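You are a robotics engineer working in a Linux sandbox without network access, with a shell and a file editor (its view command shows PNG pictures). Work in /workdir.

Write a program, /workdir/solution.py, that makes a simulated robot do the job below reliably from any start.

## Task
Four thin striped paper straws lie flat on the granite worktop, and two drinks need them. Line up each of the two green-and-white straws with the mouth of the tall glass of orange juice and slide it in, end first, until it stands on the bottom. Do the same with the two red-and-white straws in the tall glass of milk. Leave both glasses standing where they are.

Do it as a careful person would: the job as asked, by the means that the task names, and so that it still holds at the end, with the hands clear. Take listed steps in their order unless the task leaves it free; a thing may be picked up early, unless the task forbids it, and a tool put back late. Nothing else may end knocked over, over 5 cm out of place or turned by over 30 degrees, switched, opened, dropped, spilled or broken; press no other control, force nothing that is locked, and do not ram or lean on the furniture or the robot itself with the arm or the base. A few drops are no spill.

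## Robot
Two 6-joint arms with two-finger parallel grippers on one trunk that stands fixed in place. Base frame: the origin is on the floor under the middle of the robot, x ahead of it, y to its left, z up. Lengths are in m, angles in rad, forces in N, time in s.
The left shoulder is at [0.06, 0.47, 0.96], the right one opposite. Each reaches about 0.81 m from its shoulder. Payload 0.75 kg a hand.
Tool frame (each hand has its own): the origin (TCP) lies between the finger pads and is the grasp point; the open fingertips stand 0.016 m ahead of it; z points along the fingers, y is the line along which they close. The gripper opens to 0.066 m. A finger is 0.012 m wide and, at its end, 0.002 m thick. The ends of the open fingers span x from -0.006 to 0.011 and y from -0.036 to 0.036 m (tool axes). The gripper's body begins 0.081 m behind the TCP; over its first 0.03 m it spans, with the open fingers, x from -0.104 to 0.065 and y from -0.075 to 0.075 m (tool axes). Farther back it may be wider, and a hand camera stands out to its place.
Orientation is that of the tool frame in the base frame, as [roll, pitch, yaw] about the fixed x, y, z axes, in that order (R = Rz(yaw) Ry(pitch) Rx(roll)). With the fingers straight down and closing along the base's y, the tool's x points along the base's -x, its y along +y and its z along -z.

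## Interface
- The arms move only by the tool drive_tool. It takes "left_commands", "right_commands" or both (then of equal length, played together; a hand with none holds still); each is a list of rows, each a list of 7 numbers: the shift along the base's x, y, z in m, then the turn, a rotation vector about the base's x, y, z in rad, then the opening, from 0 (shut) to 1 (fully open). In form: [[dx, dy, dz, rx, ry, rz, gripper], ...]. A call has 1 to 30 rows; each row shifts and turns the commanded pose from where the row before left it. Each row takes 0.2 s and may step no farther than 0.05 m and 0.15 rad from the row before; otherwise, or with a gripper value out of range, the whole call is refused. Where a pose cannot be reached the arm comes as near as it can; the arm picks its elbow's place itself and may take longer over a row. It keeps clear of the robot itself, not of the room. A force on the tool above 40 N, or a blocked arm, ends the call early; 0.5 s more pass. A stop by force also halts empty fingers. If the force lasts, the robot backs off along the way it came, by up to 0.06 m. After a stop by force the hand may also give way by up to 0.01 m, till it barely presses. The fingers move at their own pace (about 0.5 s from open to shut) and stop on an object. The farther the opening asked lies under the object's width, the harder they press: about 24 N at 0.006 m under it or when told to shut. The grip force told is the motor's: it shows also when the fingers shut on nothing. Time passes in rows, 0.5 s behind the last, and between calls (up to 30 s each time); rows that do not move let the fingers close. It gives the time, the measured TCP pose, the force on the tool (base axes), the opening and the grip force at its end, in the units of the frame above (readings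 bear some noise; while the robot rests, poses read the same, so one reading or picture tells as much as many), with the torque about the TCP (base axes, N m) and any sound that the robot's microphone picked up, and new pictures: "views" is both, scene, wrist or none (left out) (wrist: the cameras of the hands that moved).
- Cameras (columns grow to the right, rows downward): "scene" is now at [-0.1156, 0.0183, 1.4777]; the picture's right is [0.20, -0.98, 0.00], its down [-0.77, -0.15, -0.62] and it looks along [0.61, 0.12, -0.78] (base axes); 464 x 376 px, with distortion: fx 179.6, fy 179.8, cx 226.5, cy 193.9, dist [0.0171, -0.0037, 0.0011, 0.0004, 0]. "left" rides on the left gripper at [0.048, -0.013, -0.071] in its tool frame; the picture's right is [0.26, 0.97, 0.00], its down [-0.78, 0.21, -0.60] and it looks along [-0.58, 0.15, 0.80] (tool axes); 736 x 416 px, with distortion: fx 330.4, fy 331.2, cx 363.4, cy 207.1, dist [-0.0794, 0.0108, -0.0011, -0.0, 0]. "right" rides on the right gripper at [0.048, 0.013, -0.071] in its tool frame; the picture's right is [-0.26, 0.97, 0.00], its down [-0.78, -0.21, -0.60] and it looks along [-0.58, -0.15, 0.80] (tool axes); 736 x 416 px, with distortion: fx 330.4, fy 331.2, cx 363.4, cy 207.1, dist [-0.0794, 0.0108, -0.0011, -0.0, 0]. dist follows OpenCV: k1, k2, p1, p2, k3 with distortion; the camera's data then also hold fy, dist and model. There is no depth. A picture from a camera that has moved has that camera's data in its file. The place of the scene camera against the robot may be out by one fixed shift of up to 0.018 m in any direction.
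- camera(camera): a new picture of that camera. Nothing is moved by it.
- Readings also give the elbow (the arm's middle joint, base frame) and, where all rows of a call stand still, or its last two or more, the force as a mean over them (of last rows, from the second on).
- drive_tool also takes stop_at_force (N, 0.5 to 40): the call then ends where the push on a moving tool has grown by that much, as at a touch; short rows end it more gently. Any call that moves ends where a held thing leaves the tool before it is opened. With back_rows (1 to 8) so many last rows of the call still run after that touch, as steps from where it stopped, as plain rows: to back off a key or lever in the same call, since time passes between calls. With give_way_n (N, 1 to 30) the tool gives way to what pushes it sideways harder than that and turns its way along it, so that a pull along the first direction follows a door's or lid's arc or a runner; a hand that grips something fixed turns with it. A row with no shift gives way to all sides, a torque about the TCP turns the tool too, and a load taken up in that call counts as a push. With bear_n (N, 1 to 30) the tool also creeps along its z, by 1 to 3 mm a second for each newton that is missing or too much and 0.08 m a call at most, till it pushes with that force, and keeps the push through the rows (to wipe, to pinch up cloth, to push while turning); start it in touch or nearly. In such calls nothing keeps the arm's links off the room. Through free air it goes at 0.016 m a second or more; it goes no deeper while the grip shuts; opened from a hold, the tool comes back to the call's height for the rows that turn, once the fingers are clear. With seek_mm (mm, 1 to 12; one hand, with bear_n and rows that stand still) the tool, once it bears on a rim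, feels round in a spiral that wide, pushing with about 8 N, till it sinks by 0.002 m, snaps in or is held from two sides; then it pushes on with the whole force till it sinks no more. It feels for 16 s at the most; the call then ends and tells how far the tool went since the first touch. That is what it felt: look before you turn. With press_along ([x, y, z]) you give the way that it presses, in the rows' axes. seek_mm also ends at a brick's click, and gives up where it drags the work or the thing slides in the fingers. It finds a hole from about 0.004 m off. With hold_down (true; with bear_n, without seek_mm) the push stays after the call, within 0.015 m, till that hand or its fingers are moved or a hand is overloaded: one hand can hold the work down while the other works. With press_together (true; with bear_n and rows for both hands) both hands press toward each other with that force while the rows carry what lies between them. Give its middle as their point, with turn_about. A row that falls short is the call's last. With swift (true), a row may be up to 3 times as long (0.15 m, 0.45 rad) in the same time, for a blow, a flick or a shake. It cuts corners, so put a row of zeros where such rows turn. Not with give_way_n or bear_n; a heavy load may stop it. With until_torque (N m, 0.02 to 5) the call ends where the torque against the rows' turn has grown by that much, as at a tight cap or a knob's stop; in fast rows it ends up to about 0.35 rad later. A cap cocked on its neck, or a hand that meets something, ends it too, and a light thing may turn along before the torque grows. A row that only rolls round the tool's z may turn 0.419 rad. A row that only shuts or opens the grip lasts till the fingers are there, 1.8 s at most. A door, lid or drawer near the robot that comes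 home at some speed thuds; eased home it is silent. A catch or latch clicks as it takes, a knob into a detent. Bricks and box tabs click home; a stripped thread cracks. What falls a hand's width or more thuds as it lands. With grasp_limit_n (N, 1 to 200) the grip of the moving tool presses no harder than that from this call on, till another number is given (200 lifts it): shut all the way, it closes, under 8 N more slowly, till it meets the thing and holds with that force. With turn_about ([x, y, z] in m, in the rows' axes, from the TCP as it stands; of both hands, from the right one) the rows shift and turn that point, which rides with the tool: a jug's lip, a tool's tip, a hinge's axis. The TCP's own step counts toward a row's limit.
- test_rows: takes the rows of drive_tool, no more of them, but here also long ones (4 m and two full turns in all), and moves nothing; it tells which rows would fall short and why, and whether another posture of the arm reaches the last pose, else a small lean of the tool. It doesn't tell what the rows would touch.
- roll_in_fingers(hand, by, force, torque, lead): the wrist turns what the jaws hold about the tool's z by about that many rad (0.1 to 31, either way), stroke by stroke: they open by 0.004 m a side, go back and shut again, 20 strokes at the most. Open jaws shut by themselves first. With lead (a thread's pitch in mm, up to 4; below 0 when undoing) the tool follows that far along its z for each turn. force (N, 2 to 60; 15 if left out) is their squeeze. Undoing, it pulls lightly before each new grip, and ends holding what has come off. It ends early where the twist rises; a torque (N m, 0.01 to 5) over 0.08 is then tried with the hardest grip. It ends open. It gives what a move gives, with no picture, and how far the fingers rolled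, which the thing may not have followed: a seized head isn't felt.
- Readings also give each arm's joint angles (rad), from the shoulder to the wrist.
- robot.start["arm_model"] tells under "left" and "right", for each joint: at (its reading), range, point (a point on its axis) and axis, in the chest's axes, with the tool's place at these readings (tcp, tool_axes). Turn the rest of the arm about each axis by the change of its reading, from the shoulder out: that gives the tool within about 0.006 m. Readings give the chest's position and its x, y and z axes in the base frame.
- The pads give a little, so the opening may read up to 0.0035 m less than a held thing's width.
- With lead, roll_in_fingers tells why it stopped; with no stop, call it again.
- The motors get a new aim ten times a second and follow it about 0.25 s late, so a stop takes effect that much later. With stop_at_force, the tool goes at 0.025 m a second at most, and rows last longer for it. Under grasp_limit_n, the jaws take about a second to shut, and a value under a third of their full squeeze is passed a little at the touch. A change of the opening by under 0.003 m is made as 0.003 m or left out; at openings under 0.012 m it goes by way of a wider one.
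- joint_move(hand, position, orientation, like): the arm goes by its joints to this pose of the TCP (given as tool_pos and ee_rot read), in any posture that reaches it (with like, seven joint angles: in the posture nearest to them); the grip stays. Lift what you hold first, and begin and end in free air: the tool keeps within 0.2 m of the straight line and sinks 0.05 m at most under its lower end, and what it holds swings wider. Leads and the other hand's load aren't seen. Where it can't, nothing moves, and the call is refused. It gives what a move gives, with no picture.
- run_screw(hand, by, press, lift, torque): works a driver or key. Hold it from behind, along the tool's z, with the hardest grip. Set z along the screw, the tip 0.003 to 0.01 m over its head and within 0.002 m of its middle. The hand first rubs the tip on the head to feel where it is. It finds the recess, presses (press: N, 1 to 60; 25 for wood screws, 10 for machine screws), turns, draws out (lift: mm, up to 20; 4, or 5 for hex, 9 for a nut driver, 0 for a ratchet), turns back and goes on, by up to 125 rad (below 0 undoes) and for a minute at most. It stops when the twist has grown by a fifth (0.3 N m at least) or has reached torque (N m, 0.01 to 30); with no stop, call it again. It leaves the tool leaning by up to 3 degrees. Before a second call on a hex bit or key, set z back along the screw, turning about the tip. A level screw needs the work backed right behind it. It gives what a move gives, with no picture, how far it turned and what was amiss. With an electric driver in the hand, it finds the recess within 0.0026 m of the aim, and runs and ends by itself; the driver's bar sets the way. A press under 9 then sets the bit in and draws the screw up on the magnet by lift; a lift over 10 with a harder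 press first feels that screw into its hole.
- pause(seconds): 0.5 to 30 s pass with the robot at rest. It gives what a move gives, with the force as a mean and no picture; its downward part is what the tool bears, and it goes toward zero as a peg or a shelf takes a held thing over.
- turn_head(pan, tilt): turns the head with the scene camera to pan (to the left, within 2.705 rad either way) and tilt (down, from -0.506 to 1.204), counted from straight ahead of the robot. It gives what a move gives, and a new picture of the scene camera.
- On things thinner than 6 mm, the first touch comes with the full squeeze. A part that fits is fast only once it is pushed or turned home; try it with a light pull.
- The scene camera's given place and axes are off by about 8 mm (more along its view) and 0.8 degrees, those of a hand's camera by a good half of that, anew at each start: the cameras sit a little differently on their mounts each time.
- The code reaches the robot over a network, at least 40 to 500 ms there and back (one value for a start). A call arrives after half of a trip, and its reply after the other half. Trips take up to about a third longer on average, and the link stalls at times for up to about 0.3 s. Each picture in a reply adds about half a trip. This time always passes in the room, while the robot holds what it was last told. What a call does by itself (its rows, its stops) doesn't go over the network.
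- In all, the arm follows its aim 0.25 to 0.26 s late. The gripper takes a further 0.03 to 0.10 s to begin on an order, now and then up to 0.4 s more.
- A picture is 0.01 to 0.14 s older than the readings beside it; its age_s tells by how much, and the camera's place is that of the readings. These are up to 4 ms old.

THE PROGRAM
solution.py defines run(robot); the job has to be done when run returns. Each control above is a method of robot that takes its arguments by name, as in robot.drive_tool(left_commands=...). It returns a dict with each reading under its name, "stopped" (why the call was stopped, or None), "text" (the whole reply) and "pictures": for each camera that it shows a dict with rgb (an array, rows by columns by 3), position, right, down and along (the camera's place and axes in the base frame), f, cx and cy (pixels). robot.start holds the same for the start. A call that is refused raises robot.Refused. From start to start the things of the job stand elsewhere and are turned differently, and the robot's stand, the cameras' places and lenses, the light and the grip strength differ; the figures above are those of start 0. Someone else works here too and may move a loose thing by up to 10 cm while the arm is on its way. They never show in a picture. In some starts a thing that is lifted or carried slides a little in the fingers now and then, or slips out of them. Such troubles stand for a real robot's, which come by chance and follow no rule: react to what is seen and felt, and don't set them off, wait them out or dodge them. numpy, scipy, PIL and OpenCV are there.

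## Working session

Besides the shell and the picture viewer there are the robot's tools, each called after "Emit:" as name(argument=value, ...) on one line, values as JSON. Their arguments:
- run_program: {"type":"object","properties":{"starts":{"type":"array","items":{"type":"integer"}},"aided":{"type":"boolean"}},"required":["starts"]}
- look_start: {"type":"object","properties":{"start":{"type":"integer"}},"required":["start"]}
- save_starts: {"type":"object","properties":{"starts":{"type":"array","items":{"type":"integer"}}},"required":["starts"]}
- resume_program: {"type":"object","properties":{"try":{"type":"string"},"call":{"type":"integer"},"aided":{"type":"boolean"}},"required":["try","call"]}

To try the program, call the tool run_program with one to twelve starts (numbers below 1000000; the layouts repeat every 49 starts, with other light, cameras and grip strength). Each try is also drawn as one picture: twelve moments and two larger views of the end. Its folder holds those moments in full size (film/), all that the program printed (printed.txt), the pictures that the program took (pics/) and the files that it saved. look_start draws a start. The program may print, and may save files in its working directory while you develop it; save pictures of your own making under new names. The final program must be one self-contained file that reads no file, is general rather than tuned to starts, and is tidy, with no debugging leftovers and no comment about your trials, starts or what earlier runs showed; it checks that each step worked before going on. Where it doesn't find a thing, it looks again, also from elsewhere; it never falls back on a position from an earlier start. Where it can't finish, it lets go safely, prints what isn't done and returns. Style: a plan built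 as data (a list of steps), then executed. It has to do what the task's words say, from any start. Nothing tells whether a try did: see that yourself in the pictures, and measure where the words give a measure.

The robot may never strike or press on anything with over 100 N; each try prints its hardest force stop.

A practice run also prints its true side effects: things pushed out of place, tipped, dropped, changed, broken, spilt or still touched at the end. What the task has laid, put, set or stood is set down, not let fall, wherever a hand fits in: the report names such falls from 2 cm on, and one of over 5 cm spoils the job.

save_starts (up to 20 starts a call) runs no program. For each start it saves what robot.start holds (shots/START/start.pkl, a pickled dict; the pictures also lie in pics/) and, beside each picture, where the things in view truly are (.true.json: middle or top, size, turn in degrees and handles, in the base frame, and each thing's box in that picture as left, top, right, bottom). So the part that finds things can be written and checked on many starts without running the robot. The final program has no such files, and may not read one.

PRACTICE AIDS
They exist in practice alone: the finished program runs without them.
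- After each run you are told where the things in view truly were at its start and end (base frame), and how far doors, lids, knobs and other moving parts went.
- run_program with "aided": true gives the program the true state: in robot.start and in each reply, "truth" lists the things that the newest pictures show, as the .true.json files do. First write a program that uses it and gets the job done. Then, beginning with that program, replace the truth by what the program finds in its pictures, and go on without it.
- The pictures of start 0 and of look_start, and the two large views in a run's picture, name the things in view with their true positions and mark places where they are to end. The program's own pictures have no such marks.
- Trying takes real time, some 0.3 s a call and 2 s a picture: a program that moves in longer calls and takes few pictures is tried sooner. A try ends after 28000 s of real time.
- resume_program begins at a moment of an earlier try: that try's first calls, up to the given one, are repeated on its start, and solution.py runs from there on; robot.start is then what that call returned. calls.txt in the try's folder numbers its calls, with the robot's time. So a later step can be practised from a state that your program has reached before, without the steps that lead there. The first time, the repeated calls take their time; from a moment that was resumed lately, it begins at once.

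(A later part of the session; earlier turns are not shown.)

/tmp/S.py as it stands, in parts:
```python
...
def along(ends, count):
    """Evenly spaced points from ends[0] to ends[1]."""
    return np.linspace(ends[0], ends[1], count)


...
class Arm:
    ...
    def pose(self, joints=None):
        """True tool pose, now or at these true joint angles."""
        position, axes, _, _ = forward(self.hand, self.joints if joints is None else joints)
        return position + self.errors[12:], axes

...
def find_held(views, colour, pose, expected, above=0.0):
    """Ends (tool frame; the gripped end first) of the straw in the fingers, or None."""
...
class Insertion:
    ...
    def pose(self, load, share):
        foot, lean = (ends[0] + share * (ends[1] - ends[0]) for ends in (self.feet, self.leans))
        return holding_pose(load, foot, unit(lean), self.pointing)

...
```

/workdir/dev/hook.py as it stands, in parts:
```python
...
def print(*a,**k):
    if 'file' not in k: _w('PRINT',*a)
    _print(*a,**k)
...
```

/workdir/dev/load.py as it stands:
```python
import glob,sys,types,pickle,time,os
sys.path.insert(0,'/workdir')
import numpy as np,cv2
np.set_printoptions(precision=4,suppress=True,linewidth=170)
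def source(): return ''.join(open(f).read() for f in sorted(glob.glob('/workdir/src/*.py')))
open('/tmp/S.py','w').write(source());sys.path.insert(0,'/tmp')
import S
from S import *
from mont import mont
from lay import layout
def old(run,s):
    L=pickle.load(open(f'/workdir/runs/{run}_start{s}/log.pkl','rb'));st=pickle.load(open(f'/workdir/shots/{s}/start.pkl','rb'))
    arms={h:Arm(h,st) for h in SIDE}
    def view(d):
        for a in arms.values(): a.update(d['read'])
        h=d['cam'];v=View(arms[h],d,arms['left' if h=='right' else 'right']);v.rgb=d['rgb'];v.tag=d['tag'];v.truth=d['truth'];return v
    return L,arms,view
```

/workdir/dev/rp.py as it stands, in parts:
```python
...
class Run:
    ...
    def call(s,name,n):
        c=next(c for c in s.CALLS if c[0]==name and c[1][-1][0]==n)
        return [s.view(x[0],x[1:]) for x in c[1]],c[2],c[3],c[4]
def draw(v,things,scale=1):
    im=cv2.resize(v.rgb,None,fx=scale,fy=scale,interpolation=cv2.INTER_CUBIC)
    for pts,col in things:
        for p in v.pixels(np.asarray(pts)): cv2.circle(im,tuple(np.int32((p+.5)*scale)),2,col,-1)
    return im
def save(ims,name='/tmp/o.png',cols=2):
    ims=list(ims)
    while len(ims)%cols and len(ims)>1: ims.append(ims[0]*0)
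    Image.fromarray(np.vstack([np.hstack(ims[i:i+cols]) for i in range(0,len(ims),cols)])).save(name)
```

View /tmp/o.png

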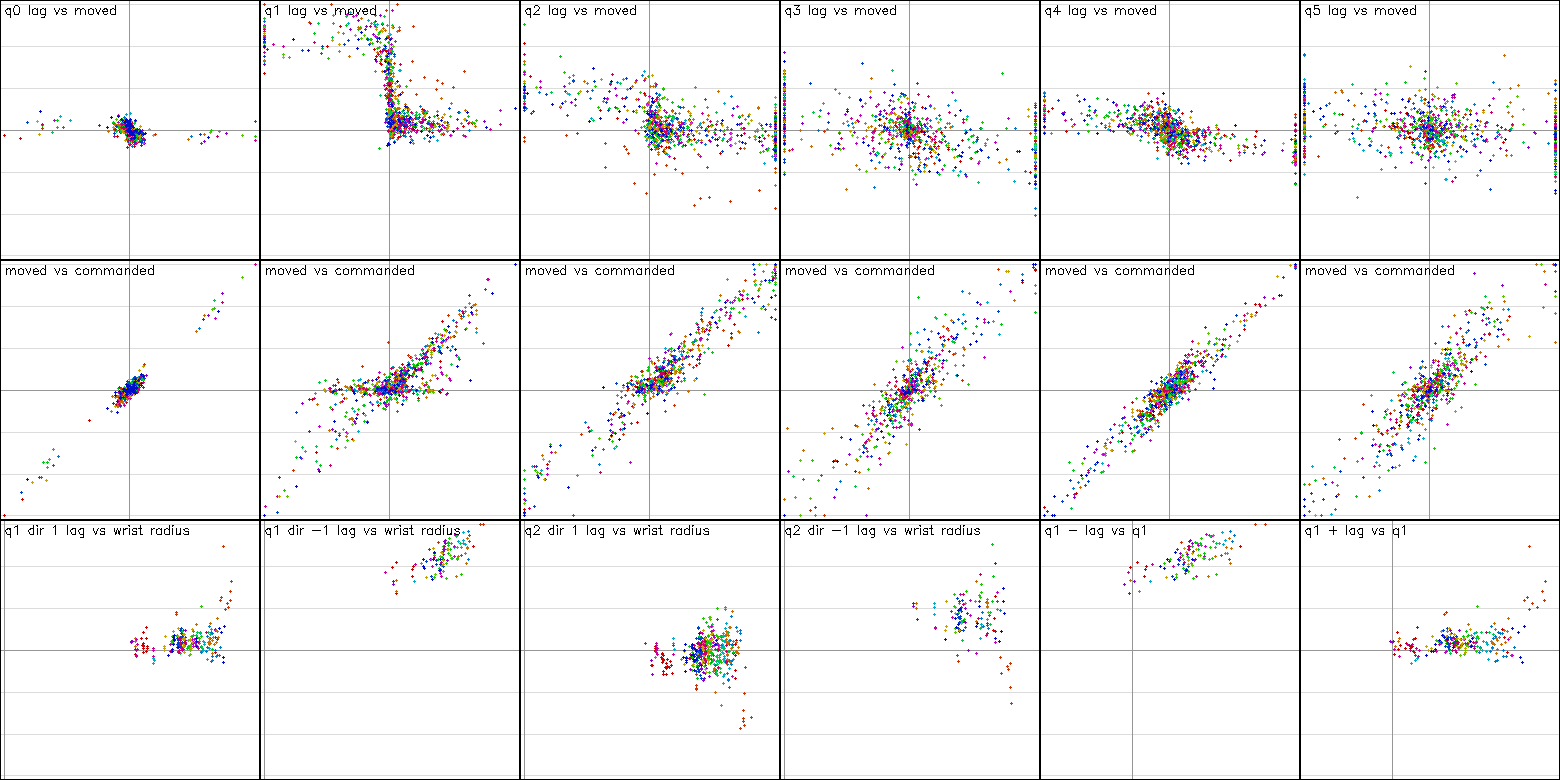

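```bash
cd /workdir/dev && cat > t33.py <<'E'
import sys,glob,re
for d in sorted(glob.glob('/workdir/runs/%s_start%s'%(sys.argv[1],sys.argv[2] if len(sys.argv)>2 else '*'))):
    print(d.split('/')[-1])
    L=open(d+'/dev.txt').read().split('\n');out=None;inp=False
    for l in L:
        if ' PINCH' in l: inp=True
        if 'FEEL_DOWN' in l and out is None and inp: out=[];la=None
        r=re.search(r'#(\d+) (\w) p \[(.*?)\] lag \[(.*?)\].*F (\S+) op ([\d.]+)/([\d.]+)/([\d.]+)',l)
        if r and out is not None:
            z=float(r[3].split()[2]);lag=float(r[4].split()[2])
            out.append(('<%s>'%r[6] if r[6]!=la else '')+'%.1f/%.0f/%s'%((z-.9)*1e3,lag,r[5])+('(%s)'%r[8] if float(r[8])>.9 else ''));la=r[6]
        if ('PRINT' in l or 'CLOSE_ON' in l) and out: print('   ',' '.join(out));out=None;inp=False
E
python t33.py 028
```

```text
028_start1
    <26.0>26.3/-1/6 22.5/-1/6 17.8/-2/5 13.7/-2/5 13.1/2/15(1.5) 13.2/-4/2 <13.0>12.4/-4/-0
    <26.0>25.7/-2/5 18.4/-6/5 15.9/-4/5 14.7/-2/13 14.7/2/16 14.8/-3/3 <13.0>14.7/-3/2
    <26.0>23.5/0/7 19.6/0/9 15.9/0/7 14.9/4/16 14.7/7/24(2.5) 15.2/-0/5 <13.0>15.2/-0/5(1.3)
    <26.0>29.2/-22/-8 36.6/-11/-8 36.6/-7/-5 32.1/-8/-6 27.0/-9/3 22.8/-9/7 18.7/-9/6 17.5/-6/12(1.0) 17.6/-2/14(1.4) 17.6/-7/12 <13.0>16.6/-8/12 16.7/-4/7 16.6/-0/1(1.4) 16.6/4/8 16.7/8/20(2.9) 16.8/1/3
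028_start2
    <26.0>25.7/0/7 21.3/-0/6 17.3/-0/6 16.1/2/17(2.4) 16.1/6/20(2.8) 16.2/-1/4 <13.0>16.0/-1/3
    <26.0>22.2/-0/7 19.4/1/8 15.2/1/6 12.6/2/10 12.6/6/26 12.6/-2/-1(1.0) <13.0>12.7/-2/-1
    <26.0>22.8/0/7 18.8/0/7 14.3/-0/4 12.8/2/16(1.3) 12.9/6/22(1.7) 13.0/-1/2 <13.0>12.8/-2/1
    <26.0>23.2/-4/0 19.2/-4/6 16.5/-2/5 15.1/0/10 15.1/4/18(2.1) 15.2/-2/2 <13.0>14.9/-2/1
028_start3
    <26.0>22.9/-2/7 18.6/-2/7 14.6/-2/6 13.1/1/7 13.0/5/15 13.1/-0/7 <13.0>13.1/-0/3(3.2)
    <26.0>24.7/-3/4 22.0/-2/7 17.9/-2/3 15.9/-0/13 15.9/4/18 16.0/-2/3 <13.0>16.0/-2/4(1.2)
    <26.0>21.1/-14/4 19.0/-13/4 16.3/-11/4 13.8/-10/6 13.8/-6/5 13.8/-2/8 13.8/2/12 13.8/-2/5 <13.0>13.9/-2/7(1.3)
    <26.0>20.2/-9/4 15.2/-10/5 14.7/-6/3 13.7/-4/6 13.5/0/18(1.4) 13.6/-6/-0 <13.0>13.9/-5/1
    <26.0>27.9/-3/6 24.4/-2/6 20.3/-2/6 16.7/-2/6 13.5/-1/11 13.5/3/16(1.8) 13.6/-3/3 <13.0>13.6/-3/1
028_start31
    <26.0>23.7/-1/6 20.0/-1/6 15.5/-1/11 15.5/2/18 15.7/-4/1 <13.0>15.7/-4/-1
    <26.0>19.1/-7/-3 18.9/-4/15(2.0) 18.9/-9/1(1.1) <13.0>19.0/-9/-1 16.9/-7/12 16.8/-3/9 16.8/1/5 16.8/5/12 16.8/9/6 16.7/13/20 17.0/6/5
    <26.0>23.5/-17/3 19.2/-17/3 18.4/-14/0 18.5/-10/-0 18.4/-6/5 17.0/-3/5 15.1/-1/7 15.1/3/5 15.1/7/11(1.4) 15.0/3/5 <13.0>14.9/3/6(2.7)
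    <26.0>23.6/-2/4 20.2/-1/6 14.7/-3/10 14.7/1/12 14.7/-3/5 <13.0>14.9/-3/5(1.1)
028_start4
    <26.0>23.1/-1/7 19.5/-0/7 15.8/-0/11 15.7/4/18(2.1) 15.8/-2/5(1.0) <13.0>15.8/-2/12(1.2)
    <26.0>18.9/-22/3 16.4/-21/7 16.4/-17/-1 16.4/-13/-2 16.8/-8/-2 16.5/-5/-0 16.3/-1/13(1.3) 16.4/-5/-2 <13.0>16.4/-5/-3
    <26.0>23.1/-1/6 19.3/-0/6 16.9/1/14 16.9/5/22 17.0/-2/1(1.2) <13.0>17.2/-2/2
    <26.0>34.4/-5/6 31.5/-4/6 28.5/-2/5 25.0/-2/6 20.2/-3/6 16.8/-2/8 16.7/2/15 16.8/-4/1 <13.0>16.7/-4/3
028_start40
    <26.0>23.2/-0/5 19.7/0/6 14.4/-1/6 13.4/2/13 13.5/-2/2 <13.0>13.5/-2/5
    <26.0>20.7/-1/4 16.4/-2/5 15.4/1/13 15.4/-3/3 <13.0>15.5/-3/3
    <26.0>22.9/-4/6 21.0/-2/6 17.3/-2/6 13.3/-2/8 13.1/2/16 13.2/-3/4 <13.0>13.1/-3/5
    <26.0>24.9/-2/4 22.2/-1/6 18.1/-1/6 17.5/2/13 17.5/-3/5 <13.0>17.5/-3/2
028_start6
    <26.0>23.1/-2/5 18.3/-3/3 14.2/-3/12 14.1/1/12(1.6) 14.4/-3/-0 <13.0>14.4/-3/5
    <26.0>22.6/-8/-4 22.6/-4/6 17.1/-6/4 16.8/-2/15 16.8/-8/2 <13.0>15.8/-9/7 15.7/-5/12(2.0) 15.7/-9/1
    <26.0>23.0/-1/5 18.3/-2/6 14.8/-1/6 14.1/2/10 14.0/6/21 14.1/-1/4 <13.0>13.9/-2/6(3.7)
    <26.0>22.5/-4/4 18.3/-4/5 14.7/-4/5 14.7/0/8 14.6/4/14(1.1) 14.7/-0/5 <13.0>14.6/-1/5(1.4)
028_start8
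    <26.0>26.2/-5/6 23.8/-3/4 20.5/-3/5 16.9/-2/12 16.9/2/17(1.4) 16.9/-4/4 <13.0>17.0/-4/-0
    <26.0>24.2/-1/7 19.3/-2/7 15.7/-1/9 15.5/3/15(1.1) 15.6/-3/2 <13.0>15.6/-3/1(1.1)
    <26.0>23.5/-3/3 18.8/-3/6 16.9/-1/7 15.8/2/13(1.1) 15.8/6/17 15.9/-0/4 <13.0>16.2/-0/2
    <26.0>23.3/-8/-2 23.0/-5/-0(1.1) 22.9/-1/3 22.9/3/7(1.4) 22.8/7/19(2.7) 22.9/0/5 <13.0>20.4/-2/3 20.2/2/16(1.7) 20.4/-4/-1
```

```bash
cd /workdir/dev && cat > t36.py <<'E'
from rp import *
R=Run(sys.argv[1]);ims=[]
for n in map(int,sys.argv[2:]):
    views,a,k,r=R.call('find_held',n);colour,pose,exp=a[:3]
    new=find_held(views,*a);print(n,'exp',exp.round(4).tolist(),'\n  old',None if r is None else r.round(4).tolist(),'\n  new',None if new is None else new.round(4).tolist())
    for v in views:
        im=draw(v,[(along(pose[0]+x@pose[1].T,12),c) for x,c in ((r,(255,0,255)),(new,(0,255,255))) if x is not None]).astype(float);im[...,1]+=40*(1-v.clear);ims.append(np.uint8(np.clip(im,0,255)))
save(ims)
E
python t36.py 028_start8 221 227 233
```

```text
221 exp [[0.0274, -0.0, 0.0038], [-0.1577, -0.0, 0.0711]] 
  old [[0.0337, -0.0005, 0.0034], [-0.1394, 0.0051, 0.0972]] 
  new [[0.0337, -0.0005, 0.0034], [-0.1394, 0.0051, 0.0972]]
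227 exp [[0.0337, -0.0005, 0.0034], [-0.1394, 0.0051, 0.0972]] 
  old [[0.0201, 0.001, 0.0085], [-0.1558, 0.0195, 0.0952]] 
  new [[0.0256, 0.0017, 0.0012], [-0.1493, 0.0183, 0.0904]]
233 exp [[0.0201, 0.001, 0.0085], [-0.1558, 0.0195, 0.0952]] 
  old [[0.0273, 0.003, -0.0194], [-0.0852, 0.0056, 0.1422]] 
  new [[0.0278, 0.0005, -0.0189], [-0.0845, 0.0062, 0.1428]]
```

View /tmp/o.png

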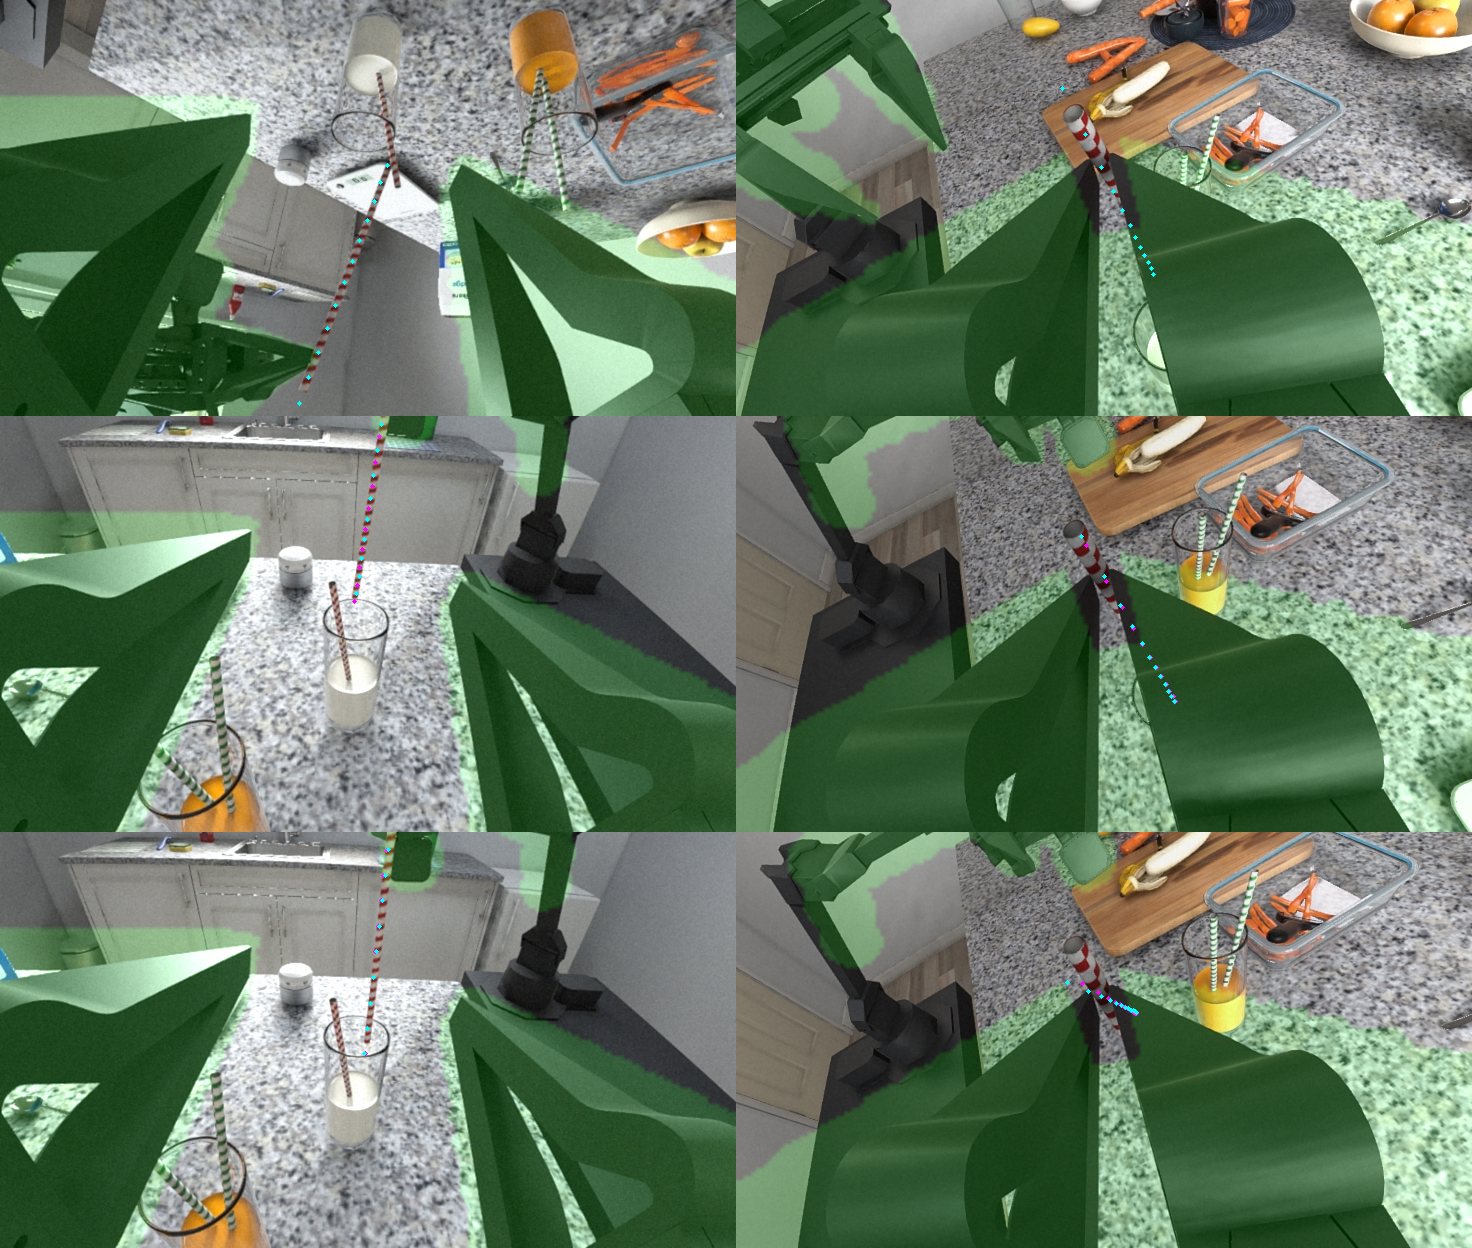

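```bash
cd /workdir/dev && python - <<'E'
import numpy as np
np.set_printoptions(precision=3,suppress=True,linewidth=200)
D=np.load('/tmp/lag.npy');E=D[(D[:,1]==1)&(np.abs(D[:,15:21]).max(1)>0)]
for r in E[((E[:,10]>.006)&(E[:,4]>.016))|(E[:,5]<-.018)]: print(int(r[0]),'r',r[2].round(2),'lag',r[4:6],'moved',r[10:12],'cmd',r[16:18],'q',r[28:30])
print(np.histogram(D[:,29],[0,.4,.45,.5,.55,.6,.7,.8,3]))
E
grep -n "#19[5-9] \|#20[0-6] " ../runs/028_start8/dev.txt | cut -c1-170
```

```text
5 r 0.51 lag [ 0.021 -0.026] moved [0.008 0.073] cmd [0.001 0.11 ] q [0.576 1.098]
4 r 0.45 lag [ 0.027 -0.018] moved [0.001 0.07 ] cmd [0.006 0.087] q [0.34  1.473]
4 r 0.45 lag [ 0.017 -0.018] moved [0.013 0.012] cmd [0.018 0.019] q [0.352 1.509]
4 r 0.45 lag [ 0.018 -0.021] moved [0.006 0.002] cmd [0.005 0.006] q [0.363 1.519]
4 r 0.56 lag [ 0.024 -0.003] moved [ 0.023 -0.076] cmd [-0.001 -0.036] q [0.896 0.406]
4 r 0.56 lag [ 0.025 -0.011] moved [ 0.017 -0.01 ] cmd [0.009 0.008] q [0.912 0.396]
4 r 0.57 lag [ 0.05  -0.034] moved [0.012 0.039] cmd [-0.013  0.062] q [0.924 0.435]
4 r 0.57 lag [ 0.078 -0.036] moved [0.004 0.021] cmd [-0.024  0.023] q [0.928 0.456]
4 r 0.57 lag [ 0.075 -0.029] moved [-0.028  0.053] cmd [-0.025  0.046] q [0.9   0.509]
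4 r 0.57 lag [ 0.057 -0.033] moved [-0.002  0.024] cmd [0.016 0.028] q [0.899 0.533]
4 r 0.57 lag [ 0.043 -0.021] moved [0.003 0.016] cmd [0.018 0.004] q [0.902 0.549]
4 r 0.57 lag [ 0.02  -0.008] moved [0.022 0.009] cmd [ 0.045 -0.003] q [0.924 0.558]
4 r 0.58 lag [ 0.022 -0.008] moved [ 0.025 -0.012] cmd [ 0.023 -0.012] q [0.949 0.546]
4 r 0.58 lag [ 0.021 -0.009] moved [ 0.031 -0.011] cmd [ 0.032 -0.009] q [0.98  0.535]
4 r 0.59 lag [ 0.028 -0.018] moved [ 0.036 -0.021] cmd [ 0.028 -0.012] q [1.016 0.514]
4 r 0.59 lag [ 0.024 -0.006] moved [ 0.01  -0.021] cmd [ 0.014 -0.032] q [1.026 0.493]
4 r 0.59 lag [ 0.033 -0.025] moved [ 0.011 -0.007] cmd [0.002 0.012] q [1.036 0.486]
4 r 0.59 lag [ 0.048 -0.032] moved [0.005 0.029] cmd [-0.01   0.035] q [1.041 0.515]
4 r 0.59 lag [ 0.049 -0.03 ] moved [ 0.002 -0.002] cmd [ 0.    -0.004] q [1.043 0.514]
4 r 0.56 lag [ 0.076 -0.037] moved [-0.208  0.239] cmd [-0.238  0.254] q [0.831 0.76 ]
8 r 0.5 lag [ 0.016 -0.02 ] moved [0.003 0.072] cmd [-0.001  0.106] q [0.516 1.202]
(array([   1,    3,    4,   10,    1,   56,   73, 1097]), array([0.  , 0.4 , 0.45, 0.5 , 0.55, 0.6 , 0.7 , 0.8 , 3.  ]))
440: 280.8    #195 r p [ 0.6379 -0.1967  0.9429] lag [-3.2 -1.6 -9.6] [-1 11  4 -3 15  2] F -1 op 36.0/35.5/0.1  q [ 0.34  0.81  0.78  0.35  1.16 -1.63]
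442: 280.8    #196 PIC right ties 8 off [-0.6 -0.4 -0.4] [-0.08 -0.05  0.08]
447: 282.6    #197 r p [ 0.6431 -0.1949  0.9261] lag [-3.4  0.2 -9.6] [ 3  9  9 -4  6  0] F -4 op 26.0/25.6/0.0  q [ 0.34  0.85  0.76  0.35  1.14 -1.63]
450: 283.4    #198 r p [ 0.6466 -0.1946  0.9233] lag [-4.3  1.2 -8.5] [  5  -3  30  -4 -10  -4] F -2 op 26.0/25.8/0.5  q [ 0.34  0.87  0.73  0.34  1.14 -1.63]
452: 284.3    #199 r p [ 0.6476 -0.1951  0.923 ] lag [-4.2  1.8 -4.7] [ 5 -6 23  0 -5 -4] F -0 op 26.0/25.8/1.1  q [ 0.34  0.88  0.71  0.35  1.15 -1.63]
454: 285.1    #200 r p [ 0.6478 -0.1952  0.9229] lag [-3.9  2.3 -0.8] [ 4 -6 11  3  5  1] F 3 op 26.0/25.8/0.5  q [ 0.34  0.88  0.71  0.35  1.16 -1.63]
456: 285.9    #201 r p [ 0.6479 -0.1951  0.9229] lag [-3.5  2.8  3.2] [ 4 -6  1  6 13  6] F 7 op 26.0/25.9/1.4  q [ 0.34  0.88  0.71  0.35  1.16 -1.63]
458: 286.8    #202 r p [ 0.6482 -0.1949  0.9228] lag [-2.8  3.5  7.2] [ 3 -7 -9  9 18 11] F 19 op 26.0/26.4/2.7  q [ 0.34  0.88  0.71  0.35  1.15 -1.63]
460: 287.6    #203 r p [ 0.6478 -0.1949  0.9229] lag [-3.2  3.4  0.3] [ 3 -7 14 13 -3  2] F 5 op 26.0/25.8/0.3  q [ 0.34  0.88  0.71  0.35  1.15 -1.63]
463: 288.6    #204 r p [ 0.648  -0.1959  0.9204] lag [-3.   2.5 -2.2] [3 0 7 8 3 3] F 3 op 13.0/12.8/0.8  q [ 0.34  0.89  0.71  0.35  1.16 -1.63]
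465: 289.6    #205 r p [ 0.6483 -0.1959  0.9202] lag [-2.3  2.2  1.6] [  2   2 -10   7  17   6] F 16 op 13.0/13.1/1.7  q [ 0.34  0.89  0.71  0.35  1.15 -1.63]
467: 290.4    #206 r p [ 0.6478 -0.196   0.9204] lag [-2.7  2.2 -3.9] [2 2 8 8 2 0] F -1 op 13.0/12.5/0.1  q [ 0.34  0.89  0.71  0.35  1.16 -1.63]
```

```bash
cd /workdir; wc -l src/*.py; cat build.sh; cat src/a_geometry.py src/b_arm.py
```

```text
  142 src/a_geometry.py
   76 src/b_arm.py
  276 src/c_views.py
  215 src/d_find.py
  299 src/e_plan.py
  491 src/f_job.py
 1499 total
#!/bin/sh
cd /workdir; cat src/*.py > solution.py; [ "$1" = final ] || cat dev/hook.py >> solution.py; python -m py_compile solution.py && wc -l solution.py
"""Stand the green straws in the orange juice and the red straws in the milk.

The hand cameras first map the worktop; the grain of the granite ties their
pictures together and shows how far each joint reads off.  Each straw is then
pinched near one end, measured in the fingers, lined up with the mouth of its
glass, slid down until it meets the bottom, and let go.
"""
import contextlib
import copy
import functools
import itertools
from dataclasses import dataclass

import cv2
import numpy as np
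from scipy.spatial.transform import Rotation

# Sizes of the things (m).  Heights are over the floor.
TOP = 0.900
STRAW_LENGTH, STRAW_RADIUS, STRIPE_PITCH = 0.197, 0.003, 0.00888
GLASS_RADIUS, RIM_RADIUS, BORE_RADIUS = 0.033, 0.031, 0.029
BOTTOM, LEVEL, OVER_DRINK, RIM = TOP + 0.014, TOP + 0.060, TOP + 0.070, TOP + 0.150
CLUTTER_HEIGHT = 0.07
DRINKS = {"green": "juice", "red": "milk"}

UP = np.array([0.0, 0.0, 1.0])
DOWN = np.diag([-1.0, 1.0, -1.0])


class Trouble(Exception):
    """A step did not work out; the text says how."""


# ---------------------------------------------------------------- geometry

def unit(v):
    return v / np.maximum(np.linalg.norm(v, axis=-1, keepdims=True), 1e-12)


def turn(vector):
    """Rotation matrices for rotation vectors."""
    vector = np.asarray(vector, float)
    return Rotation.from_rotvec(vector.reshape(-1, 3)).as_matrix().reshape(vector.shape + (3,))


def turn_between(start, end):
    """Rotation vector that takes the axes `start` to the axes `end`."""
    return Rotation.from_matrix(end @ np.swapaxes(start, -1, -2)).as_rotvec()


def about(axis, angle):
    """Rotation matrices about the x (0), y (1) or z (2) axis."""
    angle = np.asarray(angle, float)
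    i, j = (axis + 1) % 3, (axis + 2) % 3
    matrix = np.zeros(angle.shape + (3, 3))
    matrix[..., axis, axis] = 1
    matrix[..., i, i] = matrix[..., j, j] = np.cos(angle)
    matrix[..., j, i] = np.sin(angle)
    matrix[..., i, j] = -np.sin(angle)
    return matrix


def heading(angle):
    """Level unit vectors."""
    return np.stack([np.cos(angle), np.sin(angle), np.zeros_like(angle)], -1)


def along(ends, count):
    """Evenly spaced points from ends[0] to ends[1]."""
    return np.linspace(ends[0], ends[1], count)


def distance_to_segment(points, ends):
    span = ends[1] - ends[0]
    share = np.clip((points - ends[0]) @ span / (span @ span), 0, 1)
    return np.linalg.norm(points - ends[0] - share[..., None] * span, axis=-1)


# ---------------------------------------------------------------- the arms' build

SIDE = {"left": 1, "right": -1}
SHOULDER = {hand: np.array([0.06, 0.47 * side, 0.96]) for hand, side in SIDE.items()}
UPPER_ARM, FOREARM, HAND_LENGTH = np.array([0.0595, 0.0, 0.3]), 0.3, 0.2
FULL_OPENING, FINGERTIP = 0.066, 0.016
GRIP = np.array([0.002, 0.0, FINGERTIP - STRAW_RADIUS])  # a pinched straw passes through here
# Joint ranges, kept off the stops, the stretched elbow and the straight wrist.
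JOINT_LOW = np.array([-2.9, -1.7, 0.42, -2.9, 0.30, -2.9])
JOINT_HIGH = np.array([2.9, 1.17, 2.9, 2.9, 2.13, 2.9])


def forward(hand, joints):
    """TCP position, tool axes, elbow and wrist for joint angles (..., 6)."""
    q = np.moveaxis(np.asarray(joints, float), -1, 0)
    axes = about(2, q[0]) @ about(1, q[1])
    elbow = SHOULDER[hand] + axes @ UPPER_ARM
    axes = axes @ about(1, q[2])
    wrist = elbow + FOREARM * axes[..., 2]
    axes = axes @ about(2, q[3]) @ about(1, q[4]) @ about(2, q[5])
    return wrist + HAND_LENGTH * axes[..., 2], axes, elbow, wrist


def inverse(hand, position, axes):
    """Joint angles (elbow up, wrist bent forward) for tool poses."""
    x, y, z = np.moveaxis(position - HAND_LENGTH * axes[..., 2] - SHOULDER[hand], -1, 0)
    upper, crank = np.linalg.norm(UPPER_ARM), np.arctan2(UPPER_ARM[0], UPPER_ARM[2])
    cosine = (x * x + y * y + z * z - upper ** 2 - FOREARM ** 2) / (2 * upper * FOREARM)
    bend = np.arccos(np.clip(cosine, -1, 1))
    swing = np.arctan2(y, x)
    lift = np.arctan2(np.hypot(x, y), z) - crank - np.arctan2(
        FOREARM * np.sin(bend), upper + FOREARM * np.cos(bend))
    rest = np.swapaxes(about(2, swing) @ about(1, lift + bend + crank), -1, -2) @ axes
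    return np.stack([swing, lift, bend + crank, np.arctan2(rest[..., 1, 2], rest[..., 0, 2]),
                     np.arccos(np.clip(rest[..., 2, 2], -1, 1)),
                     np.arctan2(rest[..., 2, 1], -rest[..., 2, 0])], -1)


def within_range(joints):
    return np.all((joints > JOINT_LOW) & (joints < JOINT_HIGH), axis=-1)


def hand_balls(opening):
    """Balls (x, y, z, radius in the tool frame) that enclose fingers, gripper and cameras."""
    balls = [(0.052, 0, -0.082, 0.026), (-0.085, 0, -0.11, 0.036), (-0.045, 0, -0.12, 0.03),
             (0, 0, -0.14, 0.04), (0, 0, -0.18, 0.04), (0, 0, -0.21, 0.04)]
    finger = [(0.002, 0.001, 0.009, 0.008), (0.002, 0.005, -0.008, 0.013), (0, 0.009, -0.028, 0.02),
              (-0.012, 0.013, -0.052, 0.02), (0.012, 0.013, -0.052, 0.02),
              (-0.015, 0.016, -0.072, 0.022), (0.015, 0.016, -0.072, 0.022)]
    for side in (-1, 1):
        balls += [(x, side * (opening / 2 + y), z, radius) for x, y, z, radius in finger]
        balls += [(x, side * y, -0.098, 0.024) for x in (-0.015, 0.015) for y in (0.02, 0.055)]
    return np.array(balls)


def behind_finger(eye, rays, opening):
    """Which rays from the hand's camera (both in the tool frame) meet a finger."""
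    hidden = np.zeros(rays.shape[:-1], bool)
    for depth in np.arange(0.01, 0.125, 0.003):
        x, y, z = np.moveaxis(eye + depth * rays, -1, 0)
        back, out = FINGERTIP + 0.002 - z, np.abs(y) - opening / 2
        hidden |= ((back > 0) & (np.abs(x - 0.002) < 0.009 + 0.27 * back)
                   & (out > 0.05 * back - 0.002) & (out < 0.006 + 0.4 * back))
    return hidden


class Arm:
    """One arm with its camera, and what is known of the errors of their readings."""

    # Spread of the errors: six joint zeros, camera shift and turn, shoulder shift.
    ERROR_SPREAD = np.array([0.02, 0.02, 0.02, 0.05, 0.05, 0.07] + [0.004] * 3 + [0.008] * 3
                            + [0.002] * 3)

    def __init__(self, hand, start):
        self.hand = hand
        self.errors = np.zeros(15)
        self.update(start)
        # The commanded joint angles; they are only roughly known till the arm is anchored.
        self.sent, self.anchored = self.read_joints, False
        self.asked_opening = self.opening
        position, axes, _, _ = forward(hand, self.read_joints)
        eye, eye_axes = camera_pose(start["pictures"][hand])
        self.mount = (eye - position) @ axes, axes.T @ eye_axes
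        self.lens = Lens(start["pictures"][hand])
        self.load = None

    def update(self, reply):
        self.read_joints = inverse(self.hand, np.array(reply[self.hand + "_tool_pos"], float),
                                   Rotation.from_euler("xyz", reply[self.hand + "_ee_rot"]).as_matrix())
        self.opening, self.squeeze = reply[self.hand + "_opening"], reply[self.hand + "_grasp_force"]
        self.upward_force = reply[self.hand + "_contact_force"][2]

    @property
    def joints(self):
        """True joint angles now."""
        return self.read_joints + self.errors[:6]

    def pose(self, joints=None):
        """True tool pose, now or at these true joint angles."""
        position, axes, _, _ = forward(self.hand, self.joints if joints is None else joints)
        return position + self.errors[12:], axes

    def solve(self, position, axes):
        """True joint angles for true tool poses."""
        return inverse(self.hand, position - self.errors[12:], axes)

    def reaches(self, joints):
        return within_range(joints - self.errors[:6])

    def true_mount(self, errors=None):
        errors = self.errors if errors is None else errors
        return self.mount[0] + errors[6:9], turn(errors[9:12]) @ self.mount[1]

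    def camera(self, read_joints, errors=None):
        """True camera pose at these joint readings."""
        errors = self.errors if errors is None else errors
        position, axes, _, _ = forward(self.hand, read_joints + errors[:6])
        eye, eye_axes = self.true_mount(errors)
        return position + axes @ eye + errors[12:], axes @ eye_axes

    def finger_mask(self, opening):
        """Which of the lens's coarse rays the fingers hide."""
        eye, eye_axes = self.true_mount()
        rays = self.lens.rays @ eye_axes.T
        hidden = behind_finger(eye, rays, opening)
        if self.load is not None:
            # A pinched straw shows between the fingertips, however narrow the gap.
            x, y, _ = np.moveaxis(eye + rays * (GRIP[2] - eye[2]) / rays[..., 2:], -1, 0)
            hidden &= ~((rays[..., 2] > 0) & (x > -0.02) & (np.abs(y) < 0.008))
        return hidden

    def balls(self, joints, opening):
        """Centres and radii of balls that enclose the hand and the arm."""
        position, axes, elbow, wrist = forward(self.hand, joints)
        hand = hand_balls(opening)
        centres = position[..., None, :] + hand[:, :3] @ np.swapaxes(axes, -1, -2)
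        links = [elbow + share * (wrist - elbow) for share in np.arange(0, 1, 0.15)]
        links += [elbow + share * (SHOULDER[self.hand] - elbow) for share in (0.2, 0.4)]
        return (np.concatenate([centres, np.stack(links, -2)], -2) + self.errors[12:],
                np.r_[hand[:, 3], [0.045] * len(links)])
```

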